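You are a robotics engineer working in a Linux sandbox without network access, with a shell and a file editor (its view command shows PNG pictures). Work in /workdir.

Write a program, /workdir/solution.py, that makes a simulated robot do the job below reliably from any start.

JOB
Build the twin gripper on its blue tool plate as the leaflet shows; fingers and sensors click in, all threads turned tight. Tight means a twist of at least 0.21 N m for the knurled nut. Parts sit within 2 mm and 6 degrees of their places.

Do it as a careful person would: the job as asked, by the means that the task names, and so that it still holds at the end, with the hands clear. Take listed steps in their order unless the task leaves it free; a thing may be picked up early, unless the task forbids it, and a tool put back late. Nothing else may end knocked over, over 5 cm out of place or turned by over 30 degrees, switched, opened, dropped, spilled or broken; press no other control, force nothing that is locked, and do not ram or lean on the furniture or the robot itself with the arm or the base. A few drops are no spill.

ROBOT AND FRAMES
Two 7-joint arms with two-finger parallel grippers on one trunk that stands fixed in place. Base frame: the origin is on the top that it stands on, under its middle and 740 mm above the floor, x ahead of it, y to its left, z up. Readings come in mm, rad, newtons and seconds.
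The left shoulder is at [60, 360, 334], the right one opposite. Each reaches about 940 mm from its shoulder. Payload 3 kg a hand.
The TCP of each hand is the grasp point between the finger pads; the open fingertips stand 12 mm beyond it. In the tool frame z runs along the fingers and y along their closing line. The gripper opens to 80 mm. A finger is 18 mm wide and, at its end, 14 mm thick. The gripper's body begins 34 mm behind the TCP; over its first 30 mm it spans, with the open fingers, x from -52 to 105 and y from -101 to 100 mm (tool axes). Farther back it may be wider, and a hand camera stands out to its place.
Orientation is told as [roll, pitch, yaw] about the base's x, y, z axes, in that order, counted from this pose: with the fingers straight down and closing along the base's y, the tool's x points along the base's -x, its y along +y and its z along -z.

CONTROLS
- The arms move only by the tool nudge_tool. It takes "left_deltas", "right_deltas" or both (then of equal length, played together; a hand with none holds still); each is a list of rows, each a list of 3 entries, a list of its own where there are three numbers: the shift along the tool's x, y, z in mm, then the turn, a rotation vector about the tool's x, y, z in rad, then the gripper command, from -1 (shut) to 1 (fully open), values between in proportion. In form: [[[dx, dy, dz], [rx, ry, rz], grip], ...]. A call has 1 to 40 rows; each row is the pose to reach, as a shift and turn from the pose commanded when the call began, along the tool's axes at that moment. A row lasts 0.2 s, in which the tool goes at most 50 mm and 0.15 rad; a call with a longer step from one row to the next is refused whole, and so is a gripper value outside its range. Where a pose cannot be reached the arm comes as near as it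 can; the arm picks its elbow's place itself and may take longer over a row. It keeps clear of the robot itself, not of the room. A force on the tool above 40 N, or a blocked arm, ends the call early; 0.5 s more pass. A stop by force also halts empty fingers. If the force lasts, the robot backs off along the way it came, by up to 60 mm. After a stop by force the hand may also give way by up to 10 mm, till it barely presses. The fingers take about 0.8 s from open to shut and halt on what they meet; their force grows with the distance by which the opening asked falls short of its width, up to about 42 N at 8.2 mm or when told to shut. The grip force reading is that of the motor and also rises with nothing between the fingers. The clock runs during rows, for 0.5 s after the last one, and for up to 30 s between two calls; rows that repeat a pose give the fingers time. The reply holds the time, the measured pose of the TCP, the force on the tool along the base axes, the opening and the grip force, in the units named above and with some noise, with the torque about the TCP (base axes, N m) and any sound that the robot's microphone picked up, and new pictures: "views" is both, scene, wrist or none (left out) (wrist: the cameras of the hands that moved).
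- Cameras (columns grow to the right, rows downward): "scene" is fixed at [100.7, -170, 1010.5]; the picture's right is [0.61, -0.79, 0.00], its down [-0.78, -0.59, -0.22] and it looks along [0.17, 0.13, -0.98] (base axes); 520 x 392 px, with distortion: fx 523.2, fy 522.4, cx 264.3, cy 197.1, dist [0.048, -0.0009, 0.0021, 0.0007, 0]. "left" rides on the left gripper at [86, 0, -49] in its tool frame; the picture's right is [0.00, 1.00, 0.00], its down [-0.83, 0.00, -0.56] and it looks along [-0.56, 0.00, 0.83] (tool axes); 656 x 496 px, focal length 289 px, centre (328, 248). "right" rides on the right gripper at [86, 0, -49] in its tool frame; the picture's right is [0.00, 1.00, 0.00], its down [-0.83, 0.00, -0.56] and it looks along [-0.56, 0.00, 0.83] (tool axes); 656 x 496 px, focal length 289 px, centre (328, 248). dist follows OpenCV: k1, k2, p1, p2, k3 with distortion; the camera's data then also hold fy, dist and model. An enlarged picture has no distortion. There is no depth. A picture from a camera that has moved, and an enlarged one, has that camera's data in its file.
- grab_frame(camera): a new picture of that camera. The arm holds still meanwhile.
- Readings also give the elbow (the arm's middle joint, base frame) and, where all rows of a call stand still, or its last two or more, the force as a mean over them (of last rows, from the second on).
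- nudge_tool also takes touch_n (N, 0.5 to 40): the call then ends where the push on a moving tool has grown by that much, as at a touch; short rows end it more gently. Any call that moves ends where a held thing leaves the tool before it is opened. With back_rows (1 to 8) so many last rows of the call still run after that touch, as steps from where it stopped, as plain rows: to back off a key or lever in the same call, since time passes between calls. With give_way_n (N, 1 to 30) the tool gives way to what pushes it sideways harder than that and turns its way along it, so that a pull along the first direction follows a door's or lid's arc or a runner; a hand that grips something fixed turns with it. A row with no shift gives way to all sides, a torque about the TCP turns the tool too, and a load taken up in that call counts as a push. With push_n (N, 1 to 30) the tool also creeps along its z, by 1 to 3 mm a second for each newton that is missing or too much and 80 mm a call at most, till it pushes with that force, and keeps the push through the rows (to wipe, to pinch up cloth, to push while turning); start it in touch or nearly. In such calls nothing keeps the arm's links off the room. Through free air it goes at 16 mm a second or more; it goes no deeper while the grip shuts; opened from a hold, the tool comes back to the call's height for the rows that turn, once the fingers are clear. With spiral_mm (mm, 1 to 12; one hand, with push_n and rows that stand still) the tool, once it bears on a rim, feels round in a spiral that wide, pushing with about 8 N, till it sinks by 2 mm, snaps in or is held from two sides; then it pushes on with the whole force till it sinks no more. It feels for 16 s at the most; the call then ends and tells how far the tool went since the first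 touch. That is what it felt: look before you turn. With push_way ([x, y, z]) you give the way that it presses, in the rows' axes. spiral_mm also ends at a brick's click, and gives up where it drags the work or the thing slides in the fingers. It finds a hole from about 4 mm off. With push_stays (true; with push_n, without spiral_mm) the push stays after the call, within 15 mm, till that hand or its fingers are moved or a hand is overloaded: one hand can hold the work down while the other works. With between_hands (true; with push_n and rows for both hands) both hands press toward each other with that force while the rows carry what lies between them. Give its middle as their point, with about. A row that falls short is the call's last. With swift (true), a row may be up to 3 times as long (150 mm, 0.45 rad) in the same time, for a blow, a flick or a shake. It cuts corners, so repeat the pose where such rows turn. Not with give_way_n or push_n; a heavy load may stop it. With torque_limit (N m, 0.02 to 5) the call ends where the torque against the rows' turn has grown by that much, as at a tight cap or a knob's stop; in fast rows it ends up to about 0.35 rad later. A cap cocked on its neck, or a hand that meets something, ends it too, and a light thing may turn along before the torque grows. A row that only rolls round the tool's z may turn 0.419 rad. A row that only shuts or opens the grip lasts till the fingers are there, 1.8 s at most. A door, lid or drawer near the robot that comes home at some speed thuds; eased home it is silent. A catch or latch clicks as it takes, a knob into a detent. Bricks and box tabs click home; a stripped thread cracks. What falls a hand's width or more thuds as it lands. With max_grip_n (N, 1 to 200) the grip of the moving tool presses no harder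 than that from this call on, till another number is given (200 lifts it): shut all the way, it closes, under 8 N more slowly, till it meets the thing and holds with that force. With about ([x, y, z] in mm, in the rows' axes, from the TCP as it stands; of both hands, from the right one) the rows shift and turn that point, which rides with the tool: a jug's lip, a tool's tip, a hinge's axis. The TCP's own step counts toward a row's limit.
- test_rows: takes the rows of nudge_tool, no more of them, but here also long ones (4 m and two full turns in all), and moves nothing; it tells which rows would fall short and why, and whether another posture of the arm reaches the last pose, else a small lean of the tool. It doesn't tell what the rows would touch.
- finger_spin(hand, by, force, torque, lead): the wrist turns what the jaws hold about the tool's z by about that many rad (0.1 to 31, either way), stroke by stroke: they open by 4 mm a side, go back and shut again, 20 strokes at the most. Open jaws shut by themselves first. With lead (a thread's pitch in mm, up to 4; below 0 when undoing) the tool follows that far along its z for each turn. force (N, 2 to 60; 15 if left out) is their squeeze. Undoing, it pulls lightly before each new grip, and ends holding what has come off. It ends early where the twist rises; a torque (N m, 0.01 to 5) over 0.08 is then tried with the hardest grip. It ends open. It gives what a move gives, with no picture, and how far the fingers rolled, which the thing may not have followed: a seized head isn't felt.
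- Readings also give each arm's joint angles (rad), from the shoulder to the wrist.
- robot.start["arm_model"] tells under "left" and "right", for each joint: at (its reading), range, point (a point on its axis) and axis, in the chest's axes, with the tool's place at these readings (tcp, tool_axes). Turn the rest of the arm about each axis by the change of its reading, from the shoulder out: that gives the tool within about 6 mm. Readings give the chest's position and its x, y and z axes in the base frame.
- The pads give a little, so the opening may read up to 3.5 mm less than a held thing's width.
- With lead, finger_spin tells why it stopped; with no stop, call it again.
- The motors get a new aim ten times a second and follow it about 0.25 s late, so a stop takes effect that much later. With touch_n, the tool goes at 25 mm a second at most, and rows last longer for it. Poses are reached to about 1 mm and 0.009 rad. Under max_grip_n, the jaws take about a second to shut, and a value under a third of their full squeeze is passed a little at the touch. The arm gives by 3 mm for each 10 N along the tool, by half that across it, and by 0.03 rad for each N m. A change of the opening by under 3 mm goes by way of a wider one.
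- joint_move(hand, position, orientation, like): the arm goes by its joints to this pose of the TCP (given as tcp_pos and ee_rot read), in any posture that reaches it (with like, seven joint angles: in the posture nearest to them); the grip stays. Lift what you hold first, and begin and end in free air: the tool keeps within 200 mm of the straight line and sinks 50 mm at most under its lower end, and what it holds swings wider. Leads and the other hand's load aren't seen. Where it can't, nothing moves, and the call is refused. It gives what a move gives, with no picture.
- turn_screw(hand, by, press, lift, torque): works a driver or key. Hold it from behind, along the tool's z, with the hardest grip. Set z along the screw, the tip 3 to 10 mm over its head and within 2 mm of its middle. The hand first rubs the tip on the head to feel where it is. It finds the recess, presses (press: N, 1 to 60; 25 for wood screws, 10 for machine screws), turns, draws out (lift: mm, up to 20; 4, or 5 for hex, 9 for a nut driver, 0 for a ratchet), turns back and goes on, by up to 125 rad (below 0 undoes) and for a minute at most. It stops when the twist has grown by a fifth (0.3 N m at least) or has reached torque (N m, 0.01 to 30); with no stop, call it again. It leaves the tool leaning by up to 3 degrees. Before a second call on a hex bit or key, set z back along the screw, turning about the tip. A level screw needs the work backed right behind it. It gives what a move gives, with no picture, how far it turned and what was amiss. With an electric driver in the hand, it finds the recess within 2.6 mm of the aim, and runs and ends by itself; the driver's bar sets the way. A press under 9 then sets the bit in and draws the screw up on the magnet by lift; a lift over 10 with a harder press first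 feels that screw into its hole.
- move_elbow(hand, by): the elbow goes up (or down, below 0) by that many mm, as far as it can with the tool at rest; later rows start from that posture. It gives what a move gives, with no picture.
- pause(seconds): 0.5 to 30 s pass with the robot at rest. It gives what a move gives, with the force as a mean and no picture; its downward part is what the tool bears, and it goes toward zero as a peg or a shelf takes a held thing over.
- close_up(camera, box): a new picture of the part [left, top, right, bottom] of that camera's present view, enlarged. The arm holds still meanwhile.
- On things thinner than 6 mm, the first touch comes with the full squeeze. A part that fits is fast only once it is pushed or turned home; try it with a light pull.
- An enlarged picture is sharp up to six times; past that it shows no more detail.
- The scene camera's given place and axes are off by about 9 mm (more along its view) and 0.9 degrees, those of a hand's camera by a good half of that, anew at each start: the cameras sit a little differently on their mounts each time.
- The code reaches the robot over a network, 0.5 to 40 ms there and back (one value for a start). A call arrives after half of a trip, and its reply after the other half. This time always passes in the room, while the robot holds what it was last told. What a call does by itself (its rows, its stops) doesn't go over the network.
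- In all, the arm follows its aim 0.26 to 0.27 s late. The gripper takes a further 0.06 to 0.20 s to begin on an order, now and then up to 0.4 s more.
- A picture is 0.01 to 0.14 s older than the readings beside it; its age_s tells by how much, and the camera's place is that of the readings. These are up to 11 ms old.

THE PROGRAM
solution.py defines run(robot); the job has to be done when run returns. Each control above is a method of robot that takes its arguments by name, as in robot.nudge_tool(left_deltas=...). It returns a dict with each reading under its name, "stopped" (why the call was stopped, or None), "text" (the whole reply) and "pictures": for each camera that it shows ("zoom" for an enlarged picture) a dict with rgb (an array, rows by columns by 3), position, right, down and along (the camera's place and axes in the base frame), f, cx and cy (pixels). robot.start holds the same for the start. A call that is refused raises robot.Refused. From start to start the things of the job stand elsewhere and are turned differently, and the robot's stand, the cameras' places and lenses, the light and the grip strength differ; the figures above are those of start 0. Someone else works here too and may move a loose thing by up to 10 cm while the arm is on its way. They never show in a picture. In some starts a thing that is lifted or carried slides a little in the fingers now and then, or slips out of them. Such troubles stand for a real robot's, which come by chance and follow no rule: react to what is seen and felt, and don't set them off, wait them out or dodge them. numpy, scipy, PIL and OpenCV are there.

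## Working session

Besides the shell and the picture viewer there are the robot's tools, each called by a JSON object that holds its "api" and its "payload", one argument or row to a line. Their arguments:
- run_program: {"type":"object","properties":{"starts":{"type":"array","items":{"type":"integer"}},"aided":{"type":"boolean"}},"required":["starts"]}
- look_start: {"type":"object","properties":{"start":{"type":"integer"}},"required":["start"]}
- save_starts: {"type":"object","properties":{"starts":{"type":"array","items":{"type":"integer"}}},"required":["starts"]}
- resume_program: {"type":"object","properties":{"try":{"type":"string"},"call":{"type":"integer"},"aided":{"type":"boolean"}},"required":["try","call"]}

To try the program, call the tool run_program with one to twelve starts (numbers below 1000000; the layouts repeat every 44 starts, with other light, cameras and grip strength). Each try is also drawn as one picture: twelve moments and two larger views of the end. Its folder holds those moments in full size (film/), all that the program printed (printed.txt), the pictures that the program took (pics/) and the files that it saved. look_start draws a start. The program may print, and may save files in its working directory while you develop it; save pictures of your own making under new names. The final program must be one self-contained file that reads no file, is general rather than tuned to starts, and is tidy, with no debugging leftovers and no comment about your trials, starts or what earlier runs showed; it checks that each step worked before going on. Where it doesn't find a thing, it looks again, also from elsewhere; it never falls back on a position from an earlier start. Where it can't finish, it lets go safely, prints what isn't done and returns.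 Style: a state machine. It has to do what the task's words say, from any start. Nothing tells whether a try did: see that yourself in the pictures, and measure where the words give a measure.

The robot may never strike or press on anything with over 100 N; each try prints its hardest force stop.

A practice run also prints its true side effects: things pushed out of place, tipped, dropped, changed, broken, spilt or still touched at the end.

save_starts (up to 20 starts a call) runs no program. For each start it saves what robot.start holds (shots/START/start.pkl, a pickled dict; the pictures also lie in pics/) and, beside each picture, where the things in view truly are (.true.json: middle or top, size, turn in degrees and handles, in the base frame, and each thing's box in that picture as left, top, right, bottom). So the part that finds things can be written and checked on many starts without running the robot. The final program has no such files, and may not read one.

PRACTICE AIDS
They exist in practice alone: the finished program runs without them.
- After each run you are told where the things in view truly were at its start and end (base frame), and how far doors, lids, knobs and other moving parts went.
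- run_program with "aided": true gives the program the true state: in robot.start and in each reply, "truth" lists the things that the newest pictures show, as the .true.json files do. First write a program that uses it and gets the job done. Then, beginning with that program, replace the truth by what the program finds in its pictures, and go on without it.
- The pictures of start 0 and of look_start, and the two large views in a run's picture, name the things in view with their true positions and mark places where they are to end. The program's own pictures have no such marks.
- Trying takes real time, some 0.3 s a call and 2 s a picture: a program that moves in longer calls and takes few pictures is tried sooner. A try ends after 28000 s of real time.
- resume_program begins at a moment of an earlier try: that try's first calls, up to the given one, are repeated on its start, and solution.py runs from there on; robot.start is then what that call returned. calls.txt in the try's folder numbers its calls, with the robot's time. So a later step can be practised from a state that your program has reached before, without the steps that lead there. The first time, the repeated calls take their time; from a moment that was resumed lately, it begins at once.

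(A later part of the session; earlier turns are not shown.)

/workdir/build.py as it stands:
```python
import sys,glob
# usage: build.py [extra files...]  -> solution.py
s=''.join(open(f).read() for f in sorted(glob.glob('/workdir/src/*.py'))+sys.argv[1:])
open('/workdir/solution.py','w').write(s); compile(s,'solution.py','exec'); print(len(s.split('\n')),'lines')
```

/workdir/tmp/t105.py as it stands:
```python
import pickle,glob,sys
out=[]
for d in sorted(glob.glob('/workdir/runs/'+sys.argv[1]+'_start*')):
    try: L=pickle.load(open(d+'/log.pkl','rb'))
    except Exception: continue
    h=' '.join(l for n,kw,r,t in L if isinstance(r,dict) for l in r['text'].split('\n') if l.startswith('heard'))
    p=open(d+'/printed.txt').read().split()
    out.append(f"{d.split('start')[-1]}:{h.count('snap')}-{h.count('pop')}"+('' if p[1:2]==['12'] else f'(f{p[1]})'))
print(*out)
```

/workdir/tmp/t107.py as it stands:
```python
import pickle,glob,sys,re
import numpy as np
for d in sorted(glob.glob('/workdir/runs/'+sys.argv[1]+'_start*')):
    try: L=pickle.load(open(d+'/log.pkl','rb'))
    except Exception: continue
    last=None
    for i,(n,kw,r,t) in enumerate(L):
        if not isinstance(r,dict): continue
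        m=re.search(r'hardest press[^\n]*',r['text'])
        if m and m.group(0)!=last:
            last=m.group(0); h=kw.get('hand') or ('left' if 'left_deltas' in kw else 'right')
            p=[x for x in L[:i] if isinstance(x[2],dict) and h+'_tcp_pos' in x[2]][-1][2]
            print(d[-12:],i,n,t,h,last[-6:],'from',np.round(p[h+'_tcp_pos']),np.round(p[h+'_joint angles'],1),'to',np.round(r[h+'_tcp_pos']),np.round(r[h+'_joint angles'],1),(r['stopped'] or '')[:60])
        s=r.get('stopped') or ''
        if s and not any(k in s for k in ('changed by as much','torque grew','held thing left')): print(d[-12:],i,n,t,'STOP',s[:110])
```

```bash
cd /workdir; cp -r src tmp/src038; python build.py dev_record.py dev_log.py; cat dev_record.py dev_log.py | head -150; df -h /workdir | tail -1; free -m
```

```text
2649 lines


# ---------------------------------------------------------------- development only
import pickle, time, traceback
np.set_printoptions(suppress=True, precision=2, linewidth=200)


class Recorder:
    def __init__(self, robot):
        self.robot, self.start, self.Refused, self.log = robot, robot.start, robot.Refused, []
        self.last = dict(robot.start)
        self.log.append(('start', {}, self.pack(robot.start), ''))
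        self.tag = ''

    def pack(self, reply):
        out = dict(reply)
        out['pictures'] = {k: {**p, 'rgb': cv2.imencode('.png', p['rgb'])[1].tobytes()} for k, p in (reply.get('pictures') or {}).items()}
        return out

    def __getattr__(self, name):
        def call(**kw):
            try:
                reply = getattr(self.robot, name)(**kw)
            except self.Refused as x:
                self.log.append((name, kw, str(x), self.tag))
                raise
            self.log.append((name, kw, self.pack(reply), self.tag))
            self.last.update(reply)
            return reply
        return call

    def save(self):
        pickle.dump(self.log, open('log.pkl', 'wb'))


CAP = 3000
LOG = open('log.txt', 'w')
HIST = []; HOLDS = []
def note(*a): print(*a, file=LOG, flush=True)
def sixs(p): v = untwist(p); return f'{v[:3]} {np.degrees(v[3:]).round(1)}'

import fcntl
@contextlib.contextmanager
def slot_lock():
    try: files = [open(f'/tmp/devlock{i}', 'a') for i in range(3)]
    except OSError:
        yield; return
    got = None
    while not got:
        for f in files:
            try: fcntl.flock(f, fcntl.LOCK_EX | fcntl.LOCK_NB); got = f; break
            except OSError: pass
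        else: time.sleep(1)
    try: yield
    finally:
        for f in files: f.close()

def run(robot):
    robot = Recorder(robot)
    b = Builder(robot)
    t00 = time.time(); events = []
    def true_near(kind, mid):
        return min((t for t in robot.last.get('truth') or [] if t['name'] == kind.name), key=lambda t: np.linalg.norm(t['centre'] - mid), default=None)
    step0 = b.step
    def step(state):
        robot.tag = state.__name__; t0 = time.time()
        note(f'== {state.__name__} call {len(robot.log)} t={robot.last["t"]:.0f} real={t0-t00:.0f} cpu={time.process_time():.0f}')
        if t0 - t00 > CAP: note('   !! CAP'); events.append('CAP'); return None
        if state.__name__ in ('choose', 'inspect', 'finish', 'find'):
            S = b.scene
            d = (dict(start={k: v for k, v in robot.start.items() if k != 'pictures'}, things=[(t.kind.name, t.pose) for t in S.things], heights=S.fixtures.heights, open_mat=S.open_mat,
                             slots=[(s.filled, s.started) for s in S.slots], arms=[a.side for a in b.planner.arms], dragged=S.dragged))
            pickle.dump(d, open('scene.pkl' if b.moves == 0 else 'last.pkl', 'wb'))
            HIST.append((len(robot.log), state.__name__, d['things'], d['slots'])); pickle.dump(HIST, open('hist.pkl', 'wb'))
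        if state.__name__ in ('take_stock', 'find0'):
            with slot_lock(): nxt = step0(state)
        else: nxt = step0(state)
        if state.__name__ == 'choose' and nxt == b.approach:
            p, q = b.pick, b.place
            note(f'   PLAN {p.arm.side} {p.thing.kind.name} at {p.thing.middle.round()} up{p.thing.pose[2,2]:.1f} lean {np.degrees(p.grasp.lean):.0f} w{p.grasp.width} open {p.opening} m{p.merit:.2f} q{p.hover.round(1)} -> {q.slot or ("stand" if q.holder else q.pose[:2,3].round())} m{q.merit:.2f} stroke {np.degrees(q.stroke):.0f} cpu {time.time()-t0:.0f}')
        if state.__name__ in ('take_stock', 'find') or (state.__name__ == 'confirm' and nxt != b.choose):
            note('   stock', ' '.join(f'{t.kind.name.replace(" finger", "").split()[-1]}{t.rating:.2f}' for t in b.scene.things), 'missing', [k.name for k in PARTS if b.scene.missing(k) > 0], [(t['centre'], t['tilt']) for t in robot.last.get('truth') or [] if any(k.name == t['name'] and b.scene.missing(k) > 0 for k in PARTS)])
        if state.__name__ == 'calibrate':
            pickle.dump({a.side: a.mount for a in b.planner.arms}, open('mounts.pkl', 'wb'))
            note('   mounts', [(a.side, sixs(a.mount)) for a in b.planner.arms])
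        return nxt
    b.step = step
    play0 = Arm.play
    def play(arm, rows, **kw):
        ok = play0(arm, rows, **kw)
        tail = [l for l in arm.text.split('chest axes')[-1].split('\n')[1:] if not l.startswith('stop') and 'head pan' not in l and 'head tilt' not in l]
        if robot.tag in ('insert', 'start_nut', 'screw', 'tighten', 'release', 'set_down', 'press', 'drag', 'rake') or tail or (arm.stopped):
            rel = ''
            if b.place: rel = ('part-place ' + str(((arm.pose @ b.held) - b.place.pose)[:3, 3].round(1))) if b.held is not None else 'tool ' + str((lambda v: np.r_[v[:3], 57.3 * v[3:]].round(1))(untwist(inverse(b.place.pose @ b.pick.grasp.pose) @ arm.pose)))
            note(f'   mv#{len(robot.log)-1}', ' '.join(f'{k[:5]}{v:.3g}' for k, v in kw.items() if k != 'push_way'), rel, 'F', arm.force.round(1), f'w{arm.width:.1f} sq{arm.squeeze:.0f}', (arm.stopped or '').replace('stopped in ', '').replace(' hand)', ')').replace('the force on the tool changed by as much as', 'touch')[:50], *[l[:70] for l in tail])
        return ok
    Arm.play = play
    hold0 = b.sight_hold
    def sight_hold(view):
        r = hold0(view)
        v = untwist(b.held @ inverse(b.gripped)); mid = carry(view.tool @ b.held, [b.kind.middle])[0]; tr = true_near(b.kind, mid)
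        HOLDS.append((len(robot.log) - 1, b.kind.name, b.gripped, b.held, b.tries, b.pick.grasp.lean, b.pick.grasp.width, tr, robot.tag)); pickle.dump(HOLDS, open('holds.pkl', 'wb'))
        note(f'      hold {np.r_[v[:3], v[3:] * 57.3].round(1)} s={r:.2f}', f'true-est {(tr["centre"] - mid).round(1)} tilt {tr["tilt"]}' if tr else '')
        return r
    b.sight_hold = sight_hold
    follow0 = b.follow_holder
    def follow_holder(view, part):
        h = b.place.holder; p0 = h.pose
        try: follow0(view, part)
        finally:
            v = untwist(inverse(p0) @ h.pose)
            note(f'      {h.kind.name[-5:]} d {v[:2].round(1)} {v[5] * 57.3:.1f} r={h.rating:.2f}')
    b.follow_holder = follow_holder
    hole0 = Scene.in_hole
    def in_hole(s, kind, seat, depth, views):
        t = hole0(s, kind, seat, depth, views); tr = true_near(kind, t.middle)
        note(f'      seated {kind.name} dz {t.pose[2, 3] - seat[2, 3]:.2f} r={t.rating:.2f}', f'true {tr["foot_top_z"]} yaw {tr["yaw"]} off {np.linalg.norm((tr["centre"] - t.middle)[:2]):.0f}' if tr else '')
        return t
    Scene.in_hole = in_hole
    lose0 = Scene.lose
    def lose(s, thing):
        tr = true_near(thing.kind, thing.middle)
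        note('   LOST', thing.kind.name, thing.middle.round(), f'true {tr["centre"]} tilt {tr["tilt"]}' if tr else '')
        lose0(s, thing)
    Scene.lose = lose
    import builtins
    def say(*a, **k):
        if 'file' not in k: note('   ..' if str(a[0]).startswith('not done') else '   !!', *a)
        else: builtins.print(*a, **k)
    globals()['print'] = say
    try:
        b.run()
    except Exception:
        note(traceback.format_exc()); builtins.print(traceback.format_exc()[-150:])
    robot.save()
    builtins.print(f'filled {sum(s.filled for s in b.scene.slots)} moves {b.moves} troubles {b.troubles} real={time.time()-t00:.0f} cpu={time.process_time():.0f}', *events)
/dev/vda        252G   13G   69G  16% /
               total        used        free      shared  buff/cache   available
Mem:            3987         381        3407          13         448        3606
Swap:              0           0           0
```

{"api": "run_program", "payload": {
  "starts": [497,541,500,510,520,530],
  "aided": true
}}

```text
start 497: the program ran to its end; ended at 1035 s after 500 calls; force stops 0; side effects: none; picture: runs/038_start497/film.png
truly, at the start (base frame, mm): tool plate middle [138.0, -182.0, 14.0], turned -148.0 degrees; centring bush middle [138.0, 141.0, 10.0], turned 172.0 degrees; gripper body middle [175.0, 76.0, 29.0], turned -105.0 degrees; centring bush middle [357.0, -60.0, 10.0], turned -173.0 degrees; gripper body middle [470.0, 95.0, 29.0], turned 179.0 degrees; knurled nut middle [181.0, -36.0, 8.0], turned 159.0 degrees; vee finger middle [419.0, -442.0, 27.0], turned -161.0 degrees; flat finger middle [314.0, -522.0, 27.0], turned -124.0 degrees; sleeve sensor middle [451.0, -317.0, 29.0], turned -71.0 degrees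; knurled nut middle [430.0, 5.0, 8.0], turned 120.0 degrees; vee finger middle [315.0, -91.0, 27.0], turned 137.0 degrees; flat finger middle [241.0, -490.0, 27.0], turned -112.0 degrees; sleeve sensor middle [386.0, -244.0, 29.0], turned -156.0 degrees; leaflet middle [617.0, -167.0, 133.0], turned -90.0 degrees
truly, at the end (base frame, mm): tool plate middle [226.0, -185.0, 14.0], turned -167.0 degrees; gripper body middle [172.0, -182.0, 41.0], turned -167.0 degrees; gripper body middle [274.0, -159.0, 41.0], turned -167.0 degrees; knurled nut middle [166.0, -155.0, 28.0], turned -173.0 degrees; vee finger middle [190.0, -206.0, 88.0], turned -167.0 degrees; flat finger middle [166.0, -211.0, 88.0], turned -168.0 degrees; sleeve sensor middle [186.0, -242.0, 33.0], turned -163.0 degrees; knurled nut middle [268.0, -133.0, 28.0], turned 22.0 degrees; vee finger middle [292.0, -183.0, 88.0], turned -167.0 degrees; flat finger middle [268.0, -188.0, 88.0], turned -167.0 degrees; sleeve sensor middle [287.0, -219.0, 33.0], turned 21.0 degrees; guide bridge middle [440.0, 530.0, 19.0], turned -90.0 degrees; leaflet middle [623.0, 530.0, 133.0], turned -90.0 degrees
filled 12 moves 18 troubles 1 real=1121 cpu=153

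start 541: the program ran to its end; ended at 1046 s after 502 calls; force stops 0; side effects: none; picture: runs/038_start541/film.png
truly, at the start (base frame, mm): tool plate middle [138.0, -182.0, 14.0], turned -148.0 degrees; gripper body middle [175.0, 76.0, 29.0], turned -105.0 degrees; centring bush middle [357.0, -60.0, 10.0], turned -173.0 degrees; gripper body middle [470.0, 95.0, 29.0], turned 179.0 degrees; knurled nut middle [181.0, -36.0, 8.0], turned 159.0 degrees; vee finger middle [419.0, -442.0, 27.0], turned -161.0 degrees; flat finger middle [314.0, -522.0, 27.0], turned -124.0 degrees; sleeve sensor middle [451.0, -317.0, 29.0], turned -71.0 degrees; knurled nut middle [430.0, 5.0, 8.0], turned 120.0 degrees; vee finger middle [315.0, -91.0, 27.0], turned 137.0 degrees; flat finger middle [241.0, -490.0, 27.0], turned -112.0 degrees; sleeve sensor middle [386.0, -244.0, 29.0], turned -156.0 degrees; leaflet middle [617.0, -167.0, 133.0], turned -90.0 degrees
truly, at the end (base frame, mm): tool plate middle [231.0, -178.0, 14.0], turned -168.0 degrees; gripper body middle [177.0, -173.0, 41.0], turned -168.0 degrees; gripper body middle [279.0, -153.0, 41.0], turned -168.0 degrees; knurled nut middle [172.0, -147.0, 28.0], turned 139.0 degrees; vee finger middle [195.0, -197.0, 88.0], turned -169.0 degrees; flat finger middle [170.0, -202.0, 88.0], turned -169.0 degrees; sleeve sensor middle [189.0, -235.0, 33.0], turned -134.0 degrees; knurled nut middle [274.0, -127.0, 28.0], turned 15.0 degrees; vee finger middle [297.0, -177.0, 88.0], turned -168.0 degrees; flat finger middle [273.0, -182.0, 88.0], turned -169.0 degrees; sleeve sensor middle [291.0, -214.0, 33.0], turned 35.0 degrees; guide bridge middle [440.0, 530.0, 19.0], turned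 -90.0 degrees; leaflet middle [623.0, 530.0, 133.0], turned -90.0 degrees
filled 12 moves 18 troubles 1 real=1095 cpu=149

start 500: the program ran to its end; ended at 899 s after 440 calls; force stops 0; side effects: none; picture: runs/038_start500/film.png
truly, at the start (base frame, mm): tool plate middle [302.0, -119.0, 14.0], turned 167.0 degrees; centring bush middle [442.0, 13.0, 10.0], turned 150.0 degrees; gripper body middle [342.0, 155.0, 29.0], turned -110.0 degrees; centring bush middle [399.0, 51.0, 10.0], turned -88.0 degrees; gripper body middle [303.0, 22.0, 29.0], turned 25.0 degrees; knurled nut middle [404.0, 260.0, 8.0], turned -95.0 degrees; vee finger middle [234.0, 44.0, 27.0], turned 20.0 degrees; flat finger middle [500.0, -383.0, 27.0], turned 65.0 degrees; sleeve sensor middle [219.0, -328.0, 8.0], turned 101.0 degrees; knurled nut middle [457.0, 136.0, 8.0], turned 103.0 degrees; vee finger middle [237.0, 90.0, 27.0], turned -133.0 degrees; flat finger middle [429.0, -200.0, 27.0], turned 94.0 degrees; sleeve sensor middle [152.0, -182.0, 29.0], turned -55.0 degrees; leaflet middle [607.0, -28.0, 133.0], turned -93.0 degrees
truly, at the end (base frame, mm): tool plate middle [293.0, -124.0, 14.0], turned 166.0 degrees; gripper body middle [348.0, -122.0, 41.0], turned 166.0 degrees; gripper body middle [246.0, -96.0, 41.0], turned 166.0 degrees; knurled nut middle [354.0, -96.0, 28.0], turned -179.0 degrees; vee finger middle [252.0, -125.0, 88.0], turned 166.0 degrees; flat finger middle [329.0, -145.0, 88.0], turned 165.0 degrees; sleeve sensor middle [332.0, -182.0, 33.0], turned -109.0 degrees; knurled nut middle [253.0, -70.0, 28.0], turned -45.0 degrees; vee finger middle [353.0, -152.0, 88.0], turned 165.0 degrees; flat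 finger middle [227.0, -119.0, 88.0], turned 166.0 degrees; sleeve sensor middle [231.0, -156.0, 33.0], turned 155.0 degrees; guide bridge middle [440.0, 630.0, 19.0], turned -90.0 degrees; leaflet middle [624.0, 630.0, 133.0], turned -90.0 degrees; aluminium sleeve middle [337.0, 425.0, 39.0], turned 90.0 degrees; copper sleeve middle [293.0, 425.0, 39.0], turned 90.0 degrees; copper sleeve middle [337.0, 385.0, 39.0], turned 90.0 degrees
filled 12 moves 14 troubles 0 real=909 cpu=97

start 510: the program ran to its end; ended at 914 s after 461 calls; force stops 0; side effects: none; picture: runs/038_start510/film.png
truly, at the start (base frame, mm): tool plate middle [383.0, -84.0, 14.0], turned -154.0 degrees; centring bush middle [191.0, -122.0, 10.0], turned 51.0 degrees; gripper body middle [201.0, 10.0, 29.0], turned -29.0 degrees; centring bush middle [413.0, -228.0, 10.0], turned 173.0 degrees; gripper body middle [204.0, 166.0, 29.0], turned -49.0 degrees; knurled nut middle [300.0, 168.0, 8.0], turned -102.0 degrees; vee finger middle [323.0, -303.0, 27.0], turned -9.0 degrees; flat finger middle [117.0, -97.0, 27.0], turned -111.0 degrees; sleeve sensor middle [133.0, -231.0, 29.0], turned -38.0 degrees; knurled nut middle [404.0, 128.0, 8.0], turned 2.0 degrees; vee finger middle [231.0, -144.0, 27.0], turned -43.0 degrees; flat finger middle [431.0, -403.0, 27.0], turned -3.0 degrees; sleeve sensor middle [239.0, -291.0, 8.0], turned -178.0 degrees; leaflet middle [611.0, -69.0, 133.0], turned -88.0 degrees
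truly, at the end (base frame, mm): tool plate middle [382.0, -85.0, 14.0], turned -156.0 degrees; gripper body middle [328.0, -93.0, 41.0], turned -155.0 degrees; gripper body middle [424.0, -50.0, 41.0], turned -156.0 degrees; knurled nut middle [412.0, -26.0, 28.0], turned -150.0 degrees; vee finger middle [351.0, -112.0, 88.0], turned -156.0 degrees; flat finger middle [328.0, -123.0, 88.0], turned -155.0 degrees; sleeve sensor middle [355.0, -150.0, 33.0], turned -163.0 degrees; knurled nut middle [318.0, -69.0, 28.0], turned -59.0 degrees; vee finger middle [446.0, -70.0, 88.0], turned -155.0 degrees; flat finger middle [424.0, -80.0, 88.0], turned -156.0 degrees; sleeve sensor middle [449.0, -107.0, 33.0], turned 26.0 degrees; guide bridge middle [440.0, 630.0, 19.0], turned -90.0 degrees; leaflet middle [623.0, 630.0, 133.0], turned -90.0 degrees; aluminium sleeve middle [337.0, 425.0, 39.0], turned 90.0 degrees; copper sleeve middle [293.0, 425.0, 39.0], turned 90.0 degrees; copper sleeve middle [337.0, 385.0, 39.0], turned 90.0 degrees
filled 12 moves 15 troubles 0 real=967 cpu=110

start 520: the program ran to its end; ended at 825 s after 428 calls; force stops 0; side effects: none; picture: runs/038_start520/film.png
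truly, at the start (base frame, mm): tool plate middle [369.0, -74.0, 14.0], turned -178.0 degrees; centring bush middle [216.0, -38.0, 10.0], turned -55.0 degrees; gripper body middle [345.0, 98.0, 29.0], turned 136.0 degrees; centring bush middle [289.0, 24.0, 10.0], turned 71.0 degrees; gripper body middle [139.0, 146.0, 29.0], turned -158.0 degrees; knurled nut middle [139.0, -51.0, 8.0], turned 109.0 degrees; vee finger middle [420.0, -184.0, 27.0], turned 108.0 degrees; flat finger middle [163.0, -94.0, 27.0], turned 78.0 degrees; sleeve sensor middle [95.0, -104.0, 29.0], turned -97.0 degrees; knurled nut middle [320.0, 177.0, 8.0], turned -154.0 degrees; vee finger middle [203.0, -148.0, 27.0], turned -79.0 degrees; flat finger middle [242.0, -305.0, 27.0], turned 81.0 degrees; sleeve sensor middle [260.0, -420.0, 29.0], turned -40.0 degrees; leaflet middle [573.0, -56.0, 133.0], turned -90.0 degrees; copper sleeve middle [287.0, 385.0, 39.0], turned 90.0 degrees
truly, at the end (base frame, mm): tool plate middle [338.0, -81.0, 14.0], turned -177.0 degrees; gripper body middle [285.0, -69.0, 41.0], turned -177.0 degrees; gripper body middle [389.0, -63.0, 41.0], turned -177.0 degrees; knurled nut middle [388.0, -36.0, 28.0], turned 40.0 degrees; vee finger middle [299.0, -95.0, 88.0], turned -177.0 degrees; flat finger middle [378.0, -91.0, 88.0], turned -177.0 degrees; sleeve sensor middle [393.0, -125.0, 33.0], turned -154.0 degrees; knurled nut middle [284.0, -42.0, 28.0], turned 135.0 degrees; vee finger middle [403.0, -90.0, 88.0], turned -177.0 degrees; flat finger middle [274.0, -96.0, 88.0], turned -177.0 degrees; sleeve sensor middle [289.0, -131.0, 33.0], turned 173.0 degrees; leaflet middle [573.0, 630.0, 133.0], turned -90.0 degrees; copper sleeve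 middle [287.0, 385.0, 39.0], turned 90.0 degrees
filled 12 moves 15 troubles 0 real=870 cpu=74

start 530: the program ran to its end; ended at 1060 s after 544 calls; force stops 0; side effects: none; picture: runs/038_start530/film.png
truly, at the start (base frame, mm): tool plate middle [381.0, -72.0, 14.0], turned 2.0 degrees; centring bush middle [223.0, 182.0, 10.0], turned -92.0 degrees; gripper body middle [409.0, 109.0, 29.0], turned -72.0 degrees; centring bush middle [198.0, -142.0, 10.0], turned -149.0 degrees; gripper body middle [141.0, 131.0, 29.0], turned -15.0 degrees; knurled nut middle [104.0, -19.0, 8.0], turned -110.0 degrees; vee finger middle [150.0, 21.0, 27.0], turned -41.0 degrees; flat finger middle [246.0, -414.0, 27.0], turned 3.0 degrees; sleeve sensor middle [320.0, -385.0, 29.0], turned -121.0 degrees; knurled nut middle [310.0, 144.0, 8.0], turned -108.0 degrees; vee finger middle [243.0, -70.0, 27.0], turned 155.0 degrees; flat finger middle [350.0, -182.0, 27.0], turned -67.0 degrees; sleeve sensor middle [193.0, -57.0, 29.0], turned -59.0 degrees; leaflet middle [596.0, -32.0, 133.0], turned -89.0 degrees; copper sleeve middle [337.0, 385.0, 39.0], turned 90.0 degrees; aluminium sleeve middle [337.0, 425.0, 39.0], turned 90.0 degrees
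truly, at the end (base frame, mm): tool plate middle [374.0, -48.0, 14.0], turned -19.0 degrees; gripper body middle [418.0, -80.0, 41.0], turned -19.0 degrees; gripper body middle [320.0, -46.0, 41.0], turned -19.0 degrees; knurled nut middle [409.0, -105.0, 28.0], turned -51.0 degrees; vee finger middle [316.0, -16.0, 88.0], turned -19.0 degrees; flat finger middle [439.0, -58.0, 88.0], turned -19.0 degrees; sleeve sensor middle [438.0, -20.0, 33.0], turned 25.0 degrees; knurled nut middle [311.0, -71.0, 28.0], turned 157.0 degrees; vee finger middle [415.0, -50.0, 88.0], turned -19.0 degrees; flat finger middle [340.0, -24.0, 88.0], turned -19.0 degrees; sleeve sensor middle [340.0, 13.0, 33.0], turned -17.0 degrees; guide bridge middle [440.0, 630.0, 19.0], turned -90.0 degrees; leaflet middle [623.0, 630.0, 133.0], turned -90.0 degrees; aluminium sleeve middle [337.0, 425.0, 39.0], turned 90.0 degrees; copper sleeve middle [293.0, 425.0, 39.0], turned 90.0 degrees; copper sleeve middle [337.0, 385.0, 39.0], turned 90.0 degrees
filled 12 moves 20 troubles 2 real=1063 cpu=108
```

```bash
cd /workdir/tmp; python t105.py 038 2>&1 | tail -20; python t107.py '038*' 2>&1 | tail -30; grep -h '!!\|\.\. ' ../runs/038_*/log.txt
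```

```text
497:6-0 500:6-0 510:6-0 520:6-0 530:6-0 541:6-0
   !! deliver: the gripper body is not in the fingers
   !! grip: the fingers did not get the centring bush
   !! deliver: stopped (left hand): the held thing left the tool; the commanded pose is now the measured one
   !! grip: the fingers did not get the knurled nut
```

```bash
cd /workdir; cat src/a_head.py; cat src/i_build.py
```

```text
"""Builds the twin gripper on its tool plate.

The hand cameras survey the mat and are calibrated on the plate. A state machine then fetches
one part after the other, fits it by sight and touch, and checks it before it goes on.
Lengths are in mm, angles in rad, and a pose is a 4 x 4 matrix in the base frame.
"""
import contextlib
import functools
import itertools
from dataclasses import dataclass

import cv2
import numpy as np
from scipy import ndimage
from scipy.sparse import csgraph
from scipy.spatial.transform import Rotation


# ---------------------------------------------------------------- poses

X, Y, Z = np.eye(3)
NO_POINTS = np.zeros((0, 3))
DOWN = np.diag([-1.0, 1.0, -1.0, 1.0])  # the tool with its fingers straight down


def shift(x=0.0, y=0.0, z=0.0):
    pose = np.eye(4)
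    pose[:3, 3] = x, y, z
    return pose


def turn(vector):
    pose = np.eye(4)
    pose[:3, :3] = cv2.Rodrigues(np.array(vector, float))[0]
    return pose


def turned(point, angle):
    """The pose that turns things about the vertical through a point."""
    return shift(*point) @ turn(angle * Z) @ shift(*-point)


def twist(six):
    """The pose made of a shift and a rotation vector."""
    return shift(*six[:3]) @ turn(six[3:])


def untwist(pose):
    return np.r_[pose[:3, 3], Rotation.from_matrix(pose[:3, :3]).as_rotvec()]


def inverse(pose):
    return np.linalg.inv(pose)


def carry(pose, points):
    """Points given in a frame, in the frame that holds its pose (or each of its poses)."""
    return np.asarray(points) @ np.swapaxes(pose[..., :3, :3], -1, -2) + pose[..., None, :3, 3]


def cross(a, b):
    return a[..., [1, 2, 0]] * b[..., [2, 0, 1]] - a[..., [2, 0, 1]] * b[..., [1, 2, 0]]


def unit(vectors):
    return vectors / np.maximum(np.linalg.norm(vectors, axis=-1, keepdims=True), 1e-9)


def distance(a, b):
    """How far two poses are apart, seen from above."""
    return float(np.linalg.norm(a[:2, 3] - b[:2, 3]))


def spread(low, high, step):
    """Evenly spaced values from low to high, at most a step apart."""
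    return np.linspace(low, high, int(np.ceil(abs(high - low) / step)) + 1)


def circle(count):
    return np.linspace(0, 2 * np.pi, count, endpoint=False)


class Trouble(Exception):
    """A step did not go as planned."""


class NoWay(Trouble):
    """An arm cannot get to where it should go."""


# ---------------------------------------------------------------- the job

class Builder:
    """The state machine: each state is a method that returns the next state."""
    LOOKOUTS = {'left': ((450, 20), (450, 200), (500, 360), (250, 330), (220, 160), (170, 20)),
                'right': ((220, -170), (450, -190), (450, -400), (270, -360), (430, -620), (220, -640))}
    CLICK = 20.0               # N, the push that takes a sensor or a finger home
    TIGHT = (0.3, 0.26, 0.23)  # N m, the twists to try for a nut
    SEATED = 1.5               # how far above its seat a part may seem to be
    SEEN = 0.5                 # the rating from which a part counts as being in its slot
    MOST_TROUBLES, MOST_MOVES, MOST_SEARCHES, MOST_IMPASSES, MOST_DOUBTS = 40, 70, 8, 4, 3

    def __init__(self, robot):
        left, right = self.arms = Arm(robot, 'left'), Arm(robot, 'right')
        left.other, right.other = right, left
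        self.scene = Scene()
        self.planner = Planner(self.scene, [])
        self.arm = right
        self.views, self.unsure = [], []
        self.pick = self.place = None
        self.held = self.gripped = None  # the held part's pose in the tool frame, now and when it was taken
        self.snaps_before = 0            # how many clicks had been heard when the present move began
        self.troubles = self.moves = self.searches = self.impasses = self.inspections = self.tries = self.stops = 0

    def run(self):
        state = self.begin
        while state:
            state = self.step(state)

    def step(self, state):
        try:
            return state()
        except (Trouble, self.arm.robot.Refused, ValueError) as trouble:  # a useless picture can make a fit fail
            self.troubles += 1
            print(f'{state.__name__}: {trouble}')
            if state in (self.give_up, self.finish):
                return self.finish if state == self.give_up else None
            if state in (self.approach, self.grip):
                self.scene.mishaps.append(self.pick.thing.middle)
            return self.recover if self.troubles < self.MOST_TROUBLES else self.give_up

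    # -- helpers

    def use(self, arm, relief):
        """Makes room for an arm by parking the other one."""
        with contextlib.suppress(NoWay):
            arm.other.park(relief)
        self.arm = arm

    def visit(self, arm, options, relief):
        """Goes to the first of some viewpoints that has a free way; returns that one or None."""
        for option in options[:4]:
            with contextlib.suppress(NoWay):
                arm.travel(option[1], relief)
                return option
        return None

    def overview(self, arms):
        """Pictures of the whole mat from above."""
        views, relief = [], self.scene.cover(125)
        offset = 45 * np.array([np.cos(2.4 * self.searches), np.sin(2.4 * self.searches)]) * (self.searches > 0)
        for arm in arms:
            self.use(arm, relief)
            for lookout in self.LOOKOUTS[arm.side]:
                if lookout[1] < -450:  # only if the mat goes on that far
                    if Volume(views, np.subtract(lookout, 50), np.add(lookout, 50)).paint('mat', 0).mean() < 0.15:
                        continue
                options = self.planner.viewpoints(arm, (*(lookout + offset), 0), relief, (0,), (360,))
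                options.sort(key=lambda option: 0.12 * abs(option[1] - arm.joints).max() - option[0])
                if self.visit(arm, options, relief):
                    views.append(arm.look(past_load=True))
        return views

    def look_round(self, arm, target, ranges, span):
        """Pictures of a place from sides that differ as much as the arm allows; each takes in the given span."""
        relief = self.scene.cover(125)
        self.use(arm, relief)
        options = self.planner.viewpoints(arm, target, relief, (0.25, 0.55, 0.85), ranges)
        views, yaws = [], []

        def appeal(option):
            merit, joints, yaw, length = option
            novelty = min([abs(np.sin((yaw - old) / 2)) for old in yaws], default=1.0)
            return min(merit, 0.8) * (novelty + 0.1) * ranges[0] / length - 0.02 * abs(joints - arm.joints).max()

        for _ in range(3):
            options.sort(key=appeal, reverse=True)
            option = self.visit(arm, options, relief)
            options = [other for other in (options if option else options[4:]) if other is not option]
            if option:
                yaws.append(option[2])
                views.append(arm.look(target, max(1.0, option[3] * PICTURE[1] / FOCAL / span), past_load=True))
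        return views

    def nearest_arm(self, point):
        """The arm that is to look at a point: the busy one, unless it is free and much farther off."""
        return min(self.planner.arms if self.held is None else [self.arm], key=lambda arm: (
            np.linalg.norm((arm.kinematics.shoulder - point)[:2]) - 250 * (arm is self.arm)))

    @property
    def kind(self):
        return self.pick.thing.kind

    @property
    def clicked(self):
        """Whether a click has been heard in the present move."""
        return self.arm.snaps > self.snaps_before

    def suspects(self):
        """The fitted sensors and fingers, if by the sounds one of them has not clicked or has come loose again."""
        fitted = [slot for slot in self.scene.slots if slot.filled and slot.kind in CLICKING]
        return fitted if len(fitted) > sum(arm.snaps - arm.pops for arm in self.arms) else []

    def holding(self):
        return self.held is not None and self.arm.width > 0.5 * self.pick.grasp.width and self.arm.squeeze > 10

    def check_hold(self):
        if not self.holding():
            raise Trouble(f'the {self.kind.name} is not in the fingers')

    def close_on_part(self):
        """Goes down to the chosen part and shuts the fingers on it."""
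        arm, pick = self.arm, self.pick
        goal = pick.pose @ pick.grasp.pose
        arrived = arm.move(shift(z=50) @ goal, step=20) and arm.move(goal, step=4, touch_n=6)
        if arrived:
            arm.move(opening=0, max_grip_n=200)
        if not arrived or not -4 < arm.width - pick.grasp.width < 2:
            arm.shunned.append(pick.hover)
            self.scene.lose(pick.thing)
            raise Trouble(f'the fingers did not {"get" if arrived else "reach"} the {self.kind.name}')

    def let_go(self, gap=Planner.RELEASE):
        self.arm.ease()
        self.arm.move(opening=self.pick.grasp.width + gap, rest=1)
        self.held, self.arm.load = None, NO_POINTS

    def height(self):
        """How far the held part is above its seat."""
        return (self.arm.pose @ self.held - self.place.pose)[2, 3]

    def sight_hold(self, view):
        """Finds how the part sits in the fingers: as it was gripped, unless it has plainly slid or tipped."""
        kind = self.kind
        plumb = turn(np.arctan2(-view.tool[2, 0], -view.tool[2, 2]) * Y)

        def attempt(slid, tipped, spreads):
            def held(numbers):
                return plumb @ twist(numbers + (0, 0, slid, 0, tipped, 0)) @ inverse(plumb) @ self.gripped

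            numbers = fit(kind, [view], lambda numbers, _: view.tool @ held(numbers), spreads, (2.5, 1.5, 1, 0.7))
            support = view.edge_support(kind, view.tool @ held(numbers), ())
            unlikely = 0.003 * abs(slid) + 0.12 * (tipped != 0)
            return support.sum() / (len(support) + 1) - unlikely, abs(numbers[0]), held(numbers)

        support, aside, self.held = attempt(0, 0, (1.0, 0.4, 0.05, 0.004, 0.01, 0.004))
        tips = (0,) if kind.rounded and self.pick.grasp.lean < 0.01 else (-0.07, 0, 0.07)
        best = max((attempt(slid, tipped, (0.4, 0.4, 2.5, 0.004, 0.01 + abs(tipped) / 7, 0.004))
                    for slid in spread(-4.5, 25.5, 3) for tipped in tips), key=lambda result: result[0])
        chance = 0.5 / (len(view.edges_of(kind, view.tool @ self.held)) + 1)  # few edges fit many poses
        if best[0] > support + chance + (0.05 if aside < 1.3 else -0.04):
            support, _, self.held = best
        self.arm.load = carry(self.held, kind.coarse)
        return support

    def follow_holder(self, view, part):
        """Finds the plate or the stand anew, and with it the place of the part."""
        holder, before = self.place.holder, self.place.holder.pose
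        self.scene.track([view], holder, [part])
        if self.scene.plate.rating == 0:
            raise Trouble('the plate is not where it was')
        seat, self.place.pose = self.place.pose, holder.pose @ inverse(before) @ self.place.pose
        if np.linalg.norm(untwist(inverse(seat) @ self.place.pose) / (12, 12, 12, 1, 1, 0.1)) > 1:
            raise Trouble(f'the {holder.kind.name} has moved')

    def sight(self):
        """Looks at the held part and at its place; returns the tool's pose that puts the one into the other."""
        self.check_hold()
        view = self.arm.look()
        self.sight_hold(view)
        self.follow_holder(view, Thing(self.kind, self.arm.pose @ self.held))
        return self.place.pose @ inverse(self.held)

    def sight_seated(self):
        """How far the part stands above its seat, seen from here or else from higher up; None if it is not there."""
        for rise in (0, 35):
            if rise:
                self.arm.rise(rise, step=15)
            view = self.arm.look()
            self.follow_holder(view, Thing(self.kind, self.place.pose))
            seen = self.scene.in_hole(self.kind, self.place.pose, self.place.depth, [view])
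            if seen.rating > self.SEEN:
                return seen.pose[2, 3] - self.place.pose[2, 3]
        self.scene.doubt = self.place.pose[:3, 3]
        if self.place.slot:
            self.place.slot.started = False
        return None

    def give_back(self, height):
        """Counts the part as loose again, standing so high above its place."""
        self.scene.loose.append(Thing(self.kind, shift(z=height) @ self.place.pose, PLAIN))
        if self.place.slot:
            self.place.slot.started = False

    # -- finding the things

    def begin(self):
        """Brings both hands over the mat; one that is far out comes in high, clear of the leaflet."""
        for arm in self.arms:
            x, y, z = arm.pose[:3, 3]
            goal = shift(np.clip(x, 430, 520), np.clip(y, -620, 620), max(z, 340) if x > 520 else z)
            arm.move(goal @ DOWN, opening=0)
        return self.survey

    def survey(self):
        self.views = self.overview(self.arms)
        return self.calibrate

    def calibrate(self):
        """Finds the plate, and by it how each hand's camera sits."""
        rough = self.scene.rough_plate(self.views)
        for arm in self.arms[::-1] * 2:
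            if rough is not None and arm not in self.planner.arms:
                views = self.look_round(arm, carry(rough, [12 * Z])[0], (290, 380, 480), 270)
                if len(views) > 1 and self.scene.calibrate(arm, views + [v for v in self.views if v.arm is arm], rough):
                    self.planner.arms.append(arm)
        if not self.planner.arms:
            self.searches += 1
            return self.survey if self.searches < self.MOST_SEARCHES else self.finish
        return self.take_stock

    def take_stock(self):
        volume = Volume([view for view in self.views if view.arm in self.planner.arms], *Scene.AREA)
        self.scene.find_stands(volume)
        self.unsure = [thing for thing in self.scene.search(volume) if not thing.plain]
        self.scene.map_fixtures(volume)
        self.views, self.searches = [], 0
        return self.confirm

    def find(self):
        """Looks for what is missing: first round the place in doubt, then all over the mat."""
        scene, place = self.scene, self.scene.doubt
        self.searches = 0 if place is not None else self.searches + 1
        if self.searches > self.MOST_SEARCHES:
            return self.give_up
        self.arm.rise_above(135)
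        if place is not None:
            views = self.look_round(self.nearest_arm(place), place * (1, 1, 0), (300, 400), 700)
        else:
            views = self.overview(self.planner.arms if self.held is None else [self.arm])
        area = Scene.AREA if place is None else (place[:2] - 240, place[:2] + 240)
        scene.track(views)
        if scene.plate.rating == 0:
            scene.find_plate(Volume(views, *area))
        if self.held is None and scene.plate.rating > 0:
            self.unsure = [thing for thing in scene.search(Volume(views, *area, scene.relief())) if not thing.plain]
        scene.doubt = None
        return self.confirm
< truncated lines 349-352 >
... not self.unsure:
            return self.choose
        thing = self.unsure.pop()
        views = self.look_round(self.nearest_arm(thing.middle), thing.middle, (260, 340, 430), 170)
        if sum(view.sees([thing.middle])[0] for view in views) > 1 and thing in self.scene.loose:
            self.scene.loose.remove(thing)
            volume = Volume(views, thing.middle[:2] - 90, thing.middle[:2] + 90, self.scene.relief())
            if not self.scene.search(volume, [thing.kind]):
                self.scene.refuted.append(thing)
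        return self.confirm

    # -- moving a part

    def choose(self):
        """Decides on the next move, once all that it needs is known."""
        scene, due = self.scene, self.scene.due()
        wanted = () if self.held is not None else PARTS if self.searches < 2 else [slot.kind for slot in due]
        if (scene.plate.rating == 0 or any(scene.missing(kind) > 0 for kind in wanted)
                or (scene.doubt is not None and self.held is None)):
            return self.find
        self.tries = 0
        if self.held is not None:
            self.place = self.planner.place_for(self.arm, self.pick, self.place.slot, self.held)
            return self.deliver if self.place else self.give_up
        if any(slot.doubts < self.MOST_DOUBTS for slot in self.suspects()):
            return self.suspect
        if not due:
            return self.inspect
        self.moves += 1
        self.pick, self.place = self.planner.next_move(due)
        if self.moves > self.MOST_MOVES:
            return self.finish
        return self.approach if self.pick else self.reconsider

    def suspect(self):
        """Chooses a part that may not be fast, to press it home again: the latest and the nearest first."""
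        scene, hand = self.scene, self.arm.pose
        slot = min(self.suspects(), key=lambda slot: (slot.doubts, -slot.step, distance(scene.seat(slot), hand)))
        slot.doubts += 1
        _, self.pick, self.place = self.planner.attend(slot)
        if not self.pick:
            return self.choose
        scene.mark(slot, False)
        slot.started = True
        return self.approach

    def reconsider(self):
        """With no way to the parts that are due: forgets them and looks again, since they may have been misjudged."""
        scene = self.scene
        doubted = [thing for thing in scene.loose if any(slot.kind is thing.kind for slot in scene.due())]
        scene.loose = [thing for thing in scene.loose if thing not in doubted]
        scene.refuted += [thing for thing in doubted if not thing.plain]
        self.impasses += 1
        return self.find if self.impasses < self.MOST_IMPASSES else self.finish

    def approach(self):
        """Goes above the part and looks at it from there."""
        pick, relief = self.pick, self.scene.cover()
        arm, thing = pick.arm, pick.thing
        self.use(arm, relief)
        arm.move(opening=pick.opening)
        arm.travel(pick.hover, relief)
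        self.snaps_before, self.stops = arm.snaps, 0
        if self.place.slot and self.place.slot.started:
            return self.screw if self.kind is NUT else self.check
        dragging = self.place.slot and self.place.slot.filled
        thing = self.scene.plate if dragging else thing
        before = thing.pose
        self.scene.track([arm.look()], thing)
        change = thing.pose @ inverse(before)
        if thing not in self.scene.things:
            arm.shunned.append(pick.hover)
        if self.scene.doubt is not None or distance(thing.pose, before) > 6 or abs(change[1, 0]) > 0.2:
            return self.choose
        pick.pose = change @ pick.pose
        return self.drag if dragging else self.grip if pick.opening else self.rake

    def rake(self):
        """Presses the shut fingertips on a part that they cannot get round, and slides it into the open."""
        arm, pick = self.arm, self.pick
        goal = pick.pose @ pick.grasp.pose
        arm.shunned.append(pick.hover)
        self.scene.mishaps.append(pick.thing.middle)
        arm.move(shift(z=15) @ goal, step=15)
        arm.move(shift(z=-5) @ goal, step=0.8, touch_n=5)
        arm.rise(-1.2)
        arm.move(shift(*(self.place.pose - pick.pose)[:3, 3]) @ arm.aim, step=3, touch_n=15)
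        arm.rise(Planner.HOVER, step=10)
        self.scene.lose(pick.thing)
        return self.choose

    def drag(self):
        """Takes the plate by a body and slides it a little, to where the hands get at all its slots."""
        arm, pick, plate = self.arm, self.pick, self.scene.plate
        before = plate.pose
        self.close_on_part()
        start = arm.pose
        arm.move(self.place.pose @ pick.grasp.pose, step=2, roll=0.02, touch_n=15)
        way = untwist(inverse(before) @ arm.pose @ inverse(start) @ before)
        plate.pose = before @ twist(way * (1, 1, 0, 0, 0, 1))
        self.let_go(13)
        arm.rise(Planner.HOVER, step=15)
        self.scene.track([arm.look()], plate)
        self.scene.dragged = self.scene.dragged @ inverse(before) @ plate.pose
        return self.choose

    def grip(self):
        arm, pick = self.arm, self.pick
        self.close_on_part()
        self.scene.loose.remove(pick.thing)
        offset = (inverse(arm.pose) @ pick.pose @ pick.grasp.pose)[:3, 3] * (1, 0, 1)
        self.held = self.gripped = shift(*offset) @ inverse(pick.grasp.pose)
        arm.load = carry(self.held, self.kind.coarse)
        arm.rise(10, step=4)
        arm.rise(Planner.HOVER - 10, step=20)
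        return self.deliver

    def deliver(self):
        self.check_hold()
        self.arm.travel(self.place.hover, self.scene.cover())
        self.check_hold()
        return self.insert if self.place.holder else self.set_down

    def set_down(self):
        """Puts the part on the mat, for another grasp or the other hand."""
        arm, kind = self.arm, self.kind
        self.sight_hold(arm.look())
        to_blade = 0.012 * np.sign(round(kind.points[:, 0].mean()))  # a finger falls unless it is let go leaning so
        goal = self.place.pose @ self.place.askew @ turn(to_blade * Y) @ inverse(self.held)
        arm.move(shift(z=8) @ goal, step=5, touch_n=10)
        self.check_hold()
        arm.move(shift(z=-10) @ goal, step=0.7, touch_n=2.5)
        self.let_go(13)
        self.give_back(0)
        arm.rise(Planner.HOVER, step=15)
        self.scene.track([arm.look()], self.scene.loose[-1])
        return self.choose

    def insert(self):
        """Lines the part up by sight and pushes it in, more gently than would make it slide in the fingers."""
        arm, place = self.arm, self.place
        if self.tries == 0:
            arm.move(shift(z=place.depth + 8) @ self.sight(), step=5, touch_n=10)
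        goal = self.sight()
        if self.tries > 1:
            goal = shift(0.9 * np.cos(2.4 * self.tries), 0.9 * np.sin(2.4 * self.tries)) @ goal
        push = 6 if self.kind is NUT else min(18, 0.62 * arm.squeeze)
        arm.move(shift(z=place.depth + 3) @ goal, step=2)
        arm.move(shift(z=-10) @ goal, step=0.9, touch_n=push)
        self.check_hold()
        if self.kind is NUT:
            return self.start_nut
        if -3.5 < self.height() - place.depth < 0:  # it stands on the chamfer, which will guide it
            arm.bear_down(0.8 * push)
        arm.ease()
        arm.pause()
        silent = self.kind in CLICKING and place.slot and not self.clicked
        if self.height() < (place.depth - 3.5 if self.kind in CLICKING else 4) and not (silent and self.tries < 2):
            return self.release
        self.tries += 1
        too_high = self.height() > place.depth + 5
        arm.move(shift(z=place.depth + 7) @ goal if not too_high else shift(z=10) @ arm.aim, step=4)
        if self.tries > 4 or too_high:
            arm.shunned.append(place.hover)
            place.slot = None
            raise Trouble(f'the {self.kind.name} does not go in')
        return self.insert

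    def release(self):
        self.let_go()
        if self.place.slot:
            self.place.slot.started = True
        self.arm.rise(55, step=15)
        self.tries = 0
        return self.check

    def check(self):
        """Looks whether the part sits in its place; a sensor or a finger must also have clicked."""
        height, slot = self.sight_seated(), self.place.slot
        if height is None:
            return self.choose
        clicking = slot and self.kind in CLICKING
        low = height < self.SEATED * (2 if clicking or self.stops else 1)  # click and twist tell more than a picture
        if clicking and not (low and self.clicked) and self.tries == 0 and height < slot.depth - 3:
            return self.press
        if slot and low:
            self.scene.mark(slot, True)
        elif slot and self.kind is NUT:
            return self.screw
        else:
            self.give_back(height * (height > 3))
        return self.choose

    def press(self):
        """Presses the part home with the shut fingertips."""
        arm = self.arm
        self.tries += 1
        tip = carry(arm.aim, [(-9 * np.sign(round(arm.aim[2, 0], 1)), 0, FINGERTIP)])[0]
        goal = shift(*carry(self.place.pose, [self.kind.top])[0] - tip) @ arm.aim
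        arm.move(shift(z=self.place.depth + 10) @ goal, step=10)
        arm.move(opening=0)
        arm.move(shift(z=-6) @ goal, step=1.2, touch_n=3)
        arm.bear_down(self.CLICK)
        arm.move(shift(z=28) @ goal, step=10)
        arm.move(opening=self.pick.grasp.width + Planner.RELEASE)
        return self.check

    # -- the nuts

    def start_nut(self):
        """Gives the nut its first turn on the stud, and leaves it there."""
        arm = self.arm
        self.place.slot.started = True
        arm.move(arm.aim @ turn(self.place.stroke * Z), roll=0.2, push_n=6, torque_limit=0.1)
        self.leave_nut()
        return self.screw

    def leave_nut(self):
        """Opens the fingers and rolls them back for the next stroke."""
        self.let_go()
        self.arm.move(self.place.pose @ self.pick.grasp.pose, step=4)

    def meet_nut(self):
        """Brings the open fingers round the nut on its stud; returns its height, or None if it is not there."""
        height = self.sight_seated()
        if height is not None and not self.arm.move(self.place.pose @ self.pick.grasp.pose, step=4, touch_n=10):
            raise Trouble('the fingers did not reach the nut')
        return height

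    def screw(self):
        """Runs the nut down by a few strokes with a light grip, which slips before it drags the plate."""
        arm, width, height = self.arm, self.pick.grasp.width, self.meet_nut()
        if height is None:
            return self.choose
        self.tries += 1
        if self.tries > 4 and height > self.place.depth - 0.8:
            self.give_back(height)
            raise Trouble('the nut has not taken the thread')
        if self.tries > 30:
            print('the nut does not run down')
            return self.give_up
        push = {'push_n': 5} if height > self.place.depth - 1.5 else {}
        if arm.wind(self.place.stroke, width - 3, width + Planner.RELEASE, torque_limit=0.1, **push):
            return self.screw
        self.leave_nut()
        return self.tighten

    def tighten(self):
        """Turns the nut with the hardest grip till the twist has stopped the hand twice; a push holds the plate."""
        arm, slot, height = self.arm, self.place.slot, self.meet_nut()
        if height is None:
            return self.choose
        if height > self.SEATED:
            return self.screw
        slot.twists += 1
        if slot.twists > 16:
            print('the nut does not get tight')
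            return self.give_up
        arm.move(opening=0)
        push = {'push_n': min(0.8 * (arm.squeeze - 18), 14)} if arm.squeeze > 20 else {}
        arm.move(arm.aim @ turn(min(self.place.stroke, 0.6) * Z), roll=0.025,
                 torque_limit=self.TIGHT[min(slot.twists // 4, 2)], **push)
        self.stops += 'torque grew' in (arm.stopped or '')
        self.leave_nut()
        return self.tighten if self.stops < 2 else self.release

    # -- ends

    def recover(self):
        """After trouble: rises clear, with the part if it is still in the fingers."""
        arm = self.arm
        arm.pause()
        if self.held is not None and self.place.slot and self.place.slot.started:
            self.let_go()
        if self.held is not None and not self.holding():
            self.scene.doubt = arm.pose[:3, 3]
            self.held, arm.load = None, NO_POINTS
        if self.held is None and arm.squeeze > 10 and arm.width > 2:
            arm.move(opening=arm.width + 10)
        arm.rise_above(85)
        return self.choose if self.scene.open_mat is not None else self.survey

    def inspect(self):
        """Looks at the finished work from three sides, and takes up again whatever is not in its place."""
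        scene = self.scene
        self.inspections += 1
        self.arm.rise_above(135)
        middle = carry(scene.plate.pose, [50 * Z])[0]
        views = self.look_round(self.nearest_arm(middle), middle, (290, 380, 480), 270)
        scene.track(views, scene.plate)
        for slot in scene.slots:
            if scene.plate.rating > 0 and slot.kind not in (BUSH, BODY):  # these are held by the nuts
                seen = scene.in_hole(slot.kind, scene.seat(slot), slot.depth, views)
                at_home = rate(slot.kind, scene.seat(slot), views, scene.things) or 0.0
                raised = seen.rating > max(PLAIN, at_home + 0.03) and seen.pose[2, 3] > slot.place[2] + self.SEATED
                if raised or 0 < seen.rating < self.SEEN - 0.15:
                    scene.mark(slot, False)
                    slot.started = True
        return self.finish if self.inspections > 2 or (scene.plate.rating > 0 and not scene.due()) else self.choose

    def give_up(self):
        """Puts down what is still in the fingers: on a free place if it can, else straight below."""
        arm = self.arm
        if self.holding():
            with contextlib.suppress(Trouble):
                self.scene.stands.clear()
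                place = self.planner.place_for(arm, self.pick, None, self.held)
                if place:
                    arm.travel(place.hover, self.scene.cover())
            with contextlib.suppress(Trouble):
                arm.rise(-5 - carry(arm.pose, arm.load)[:, 2].min(), step=4, touch_n=3)
                self.let_go(13)
        return self.finish

    def finish(self):
        for slot in self.scene.slots:
            if not slot.filled:
                print(f'not done: {slot}')
        if self.suspects():
            print('not done: a sensor or a finger has not clicked in')
        for arm in (self.arm, self.arm.other):
            with contextlib.suppress(Trouble):
                arm.rise_above(135)
                arm.park(self.scene.cover())
        return None


def run(robot):
    Builder(robot).run()
```

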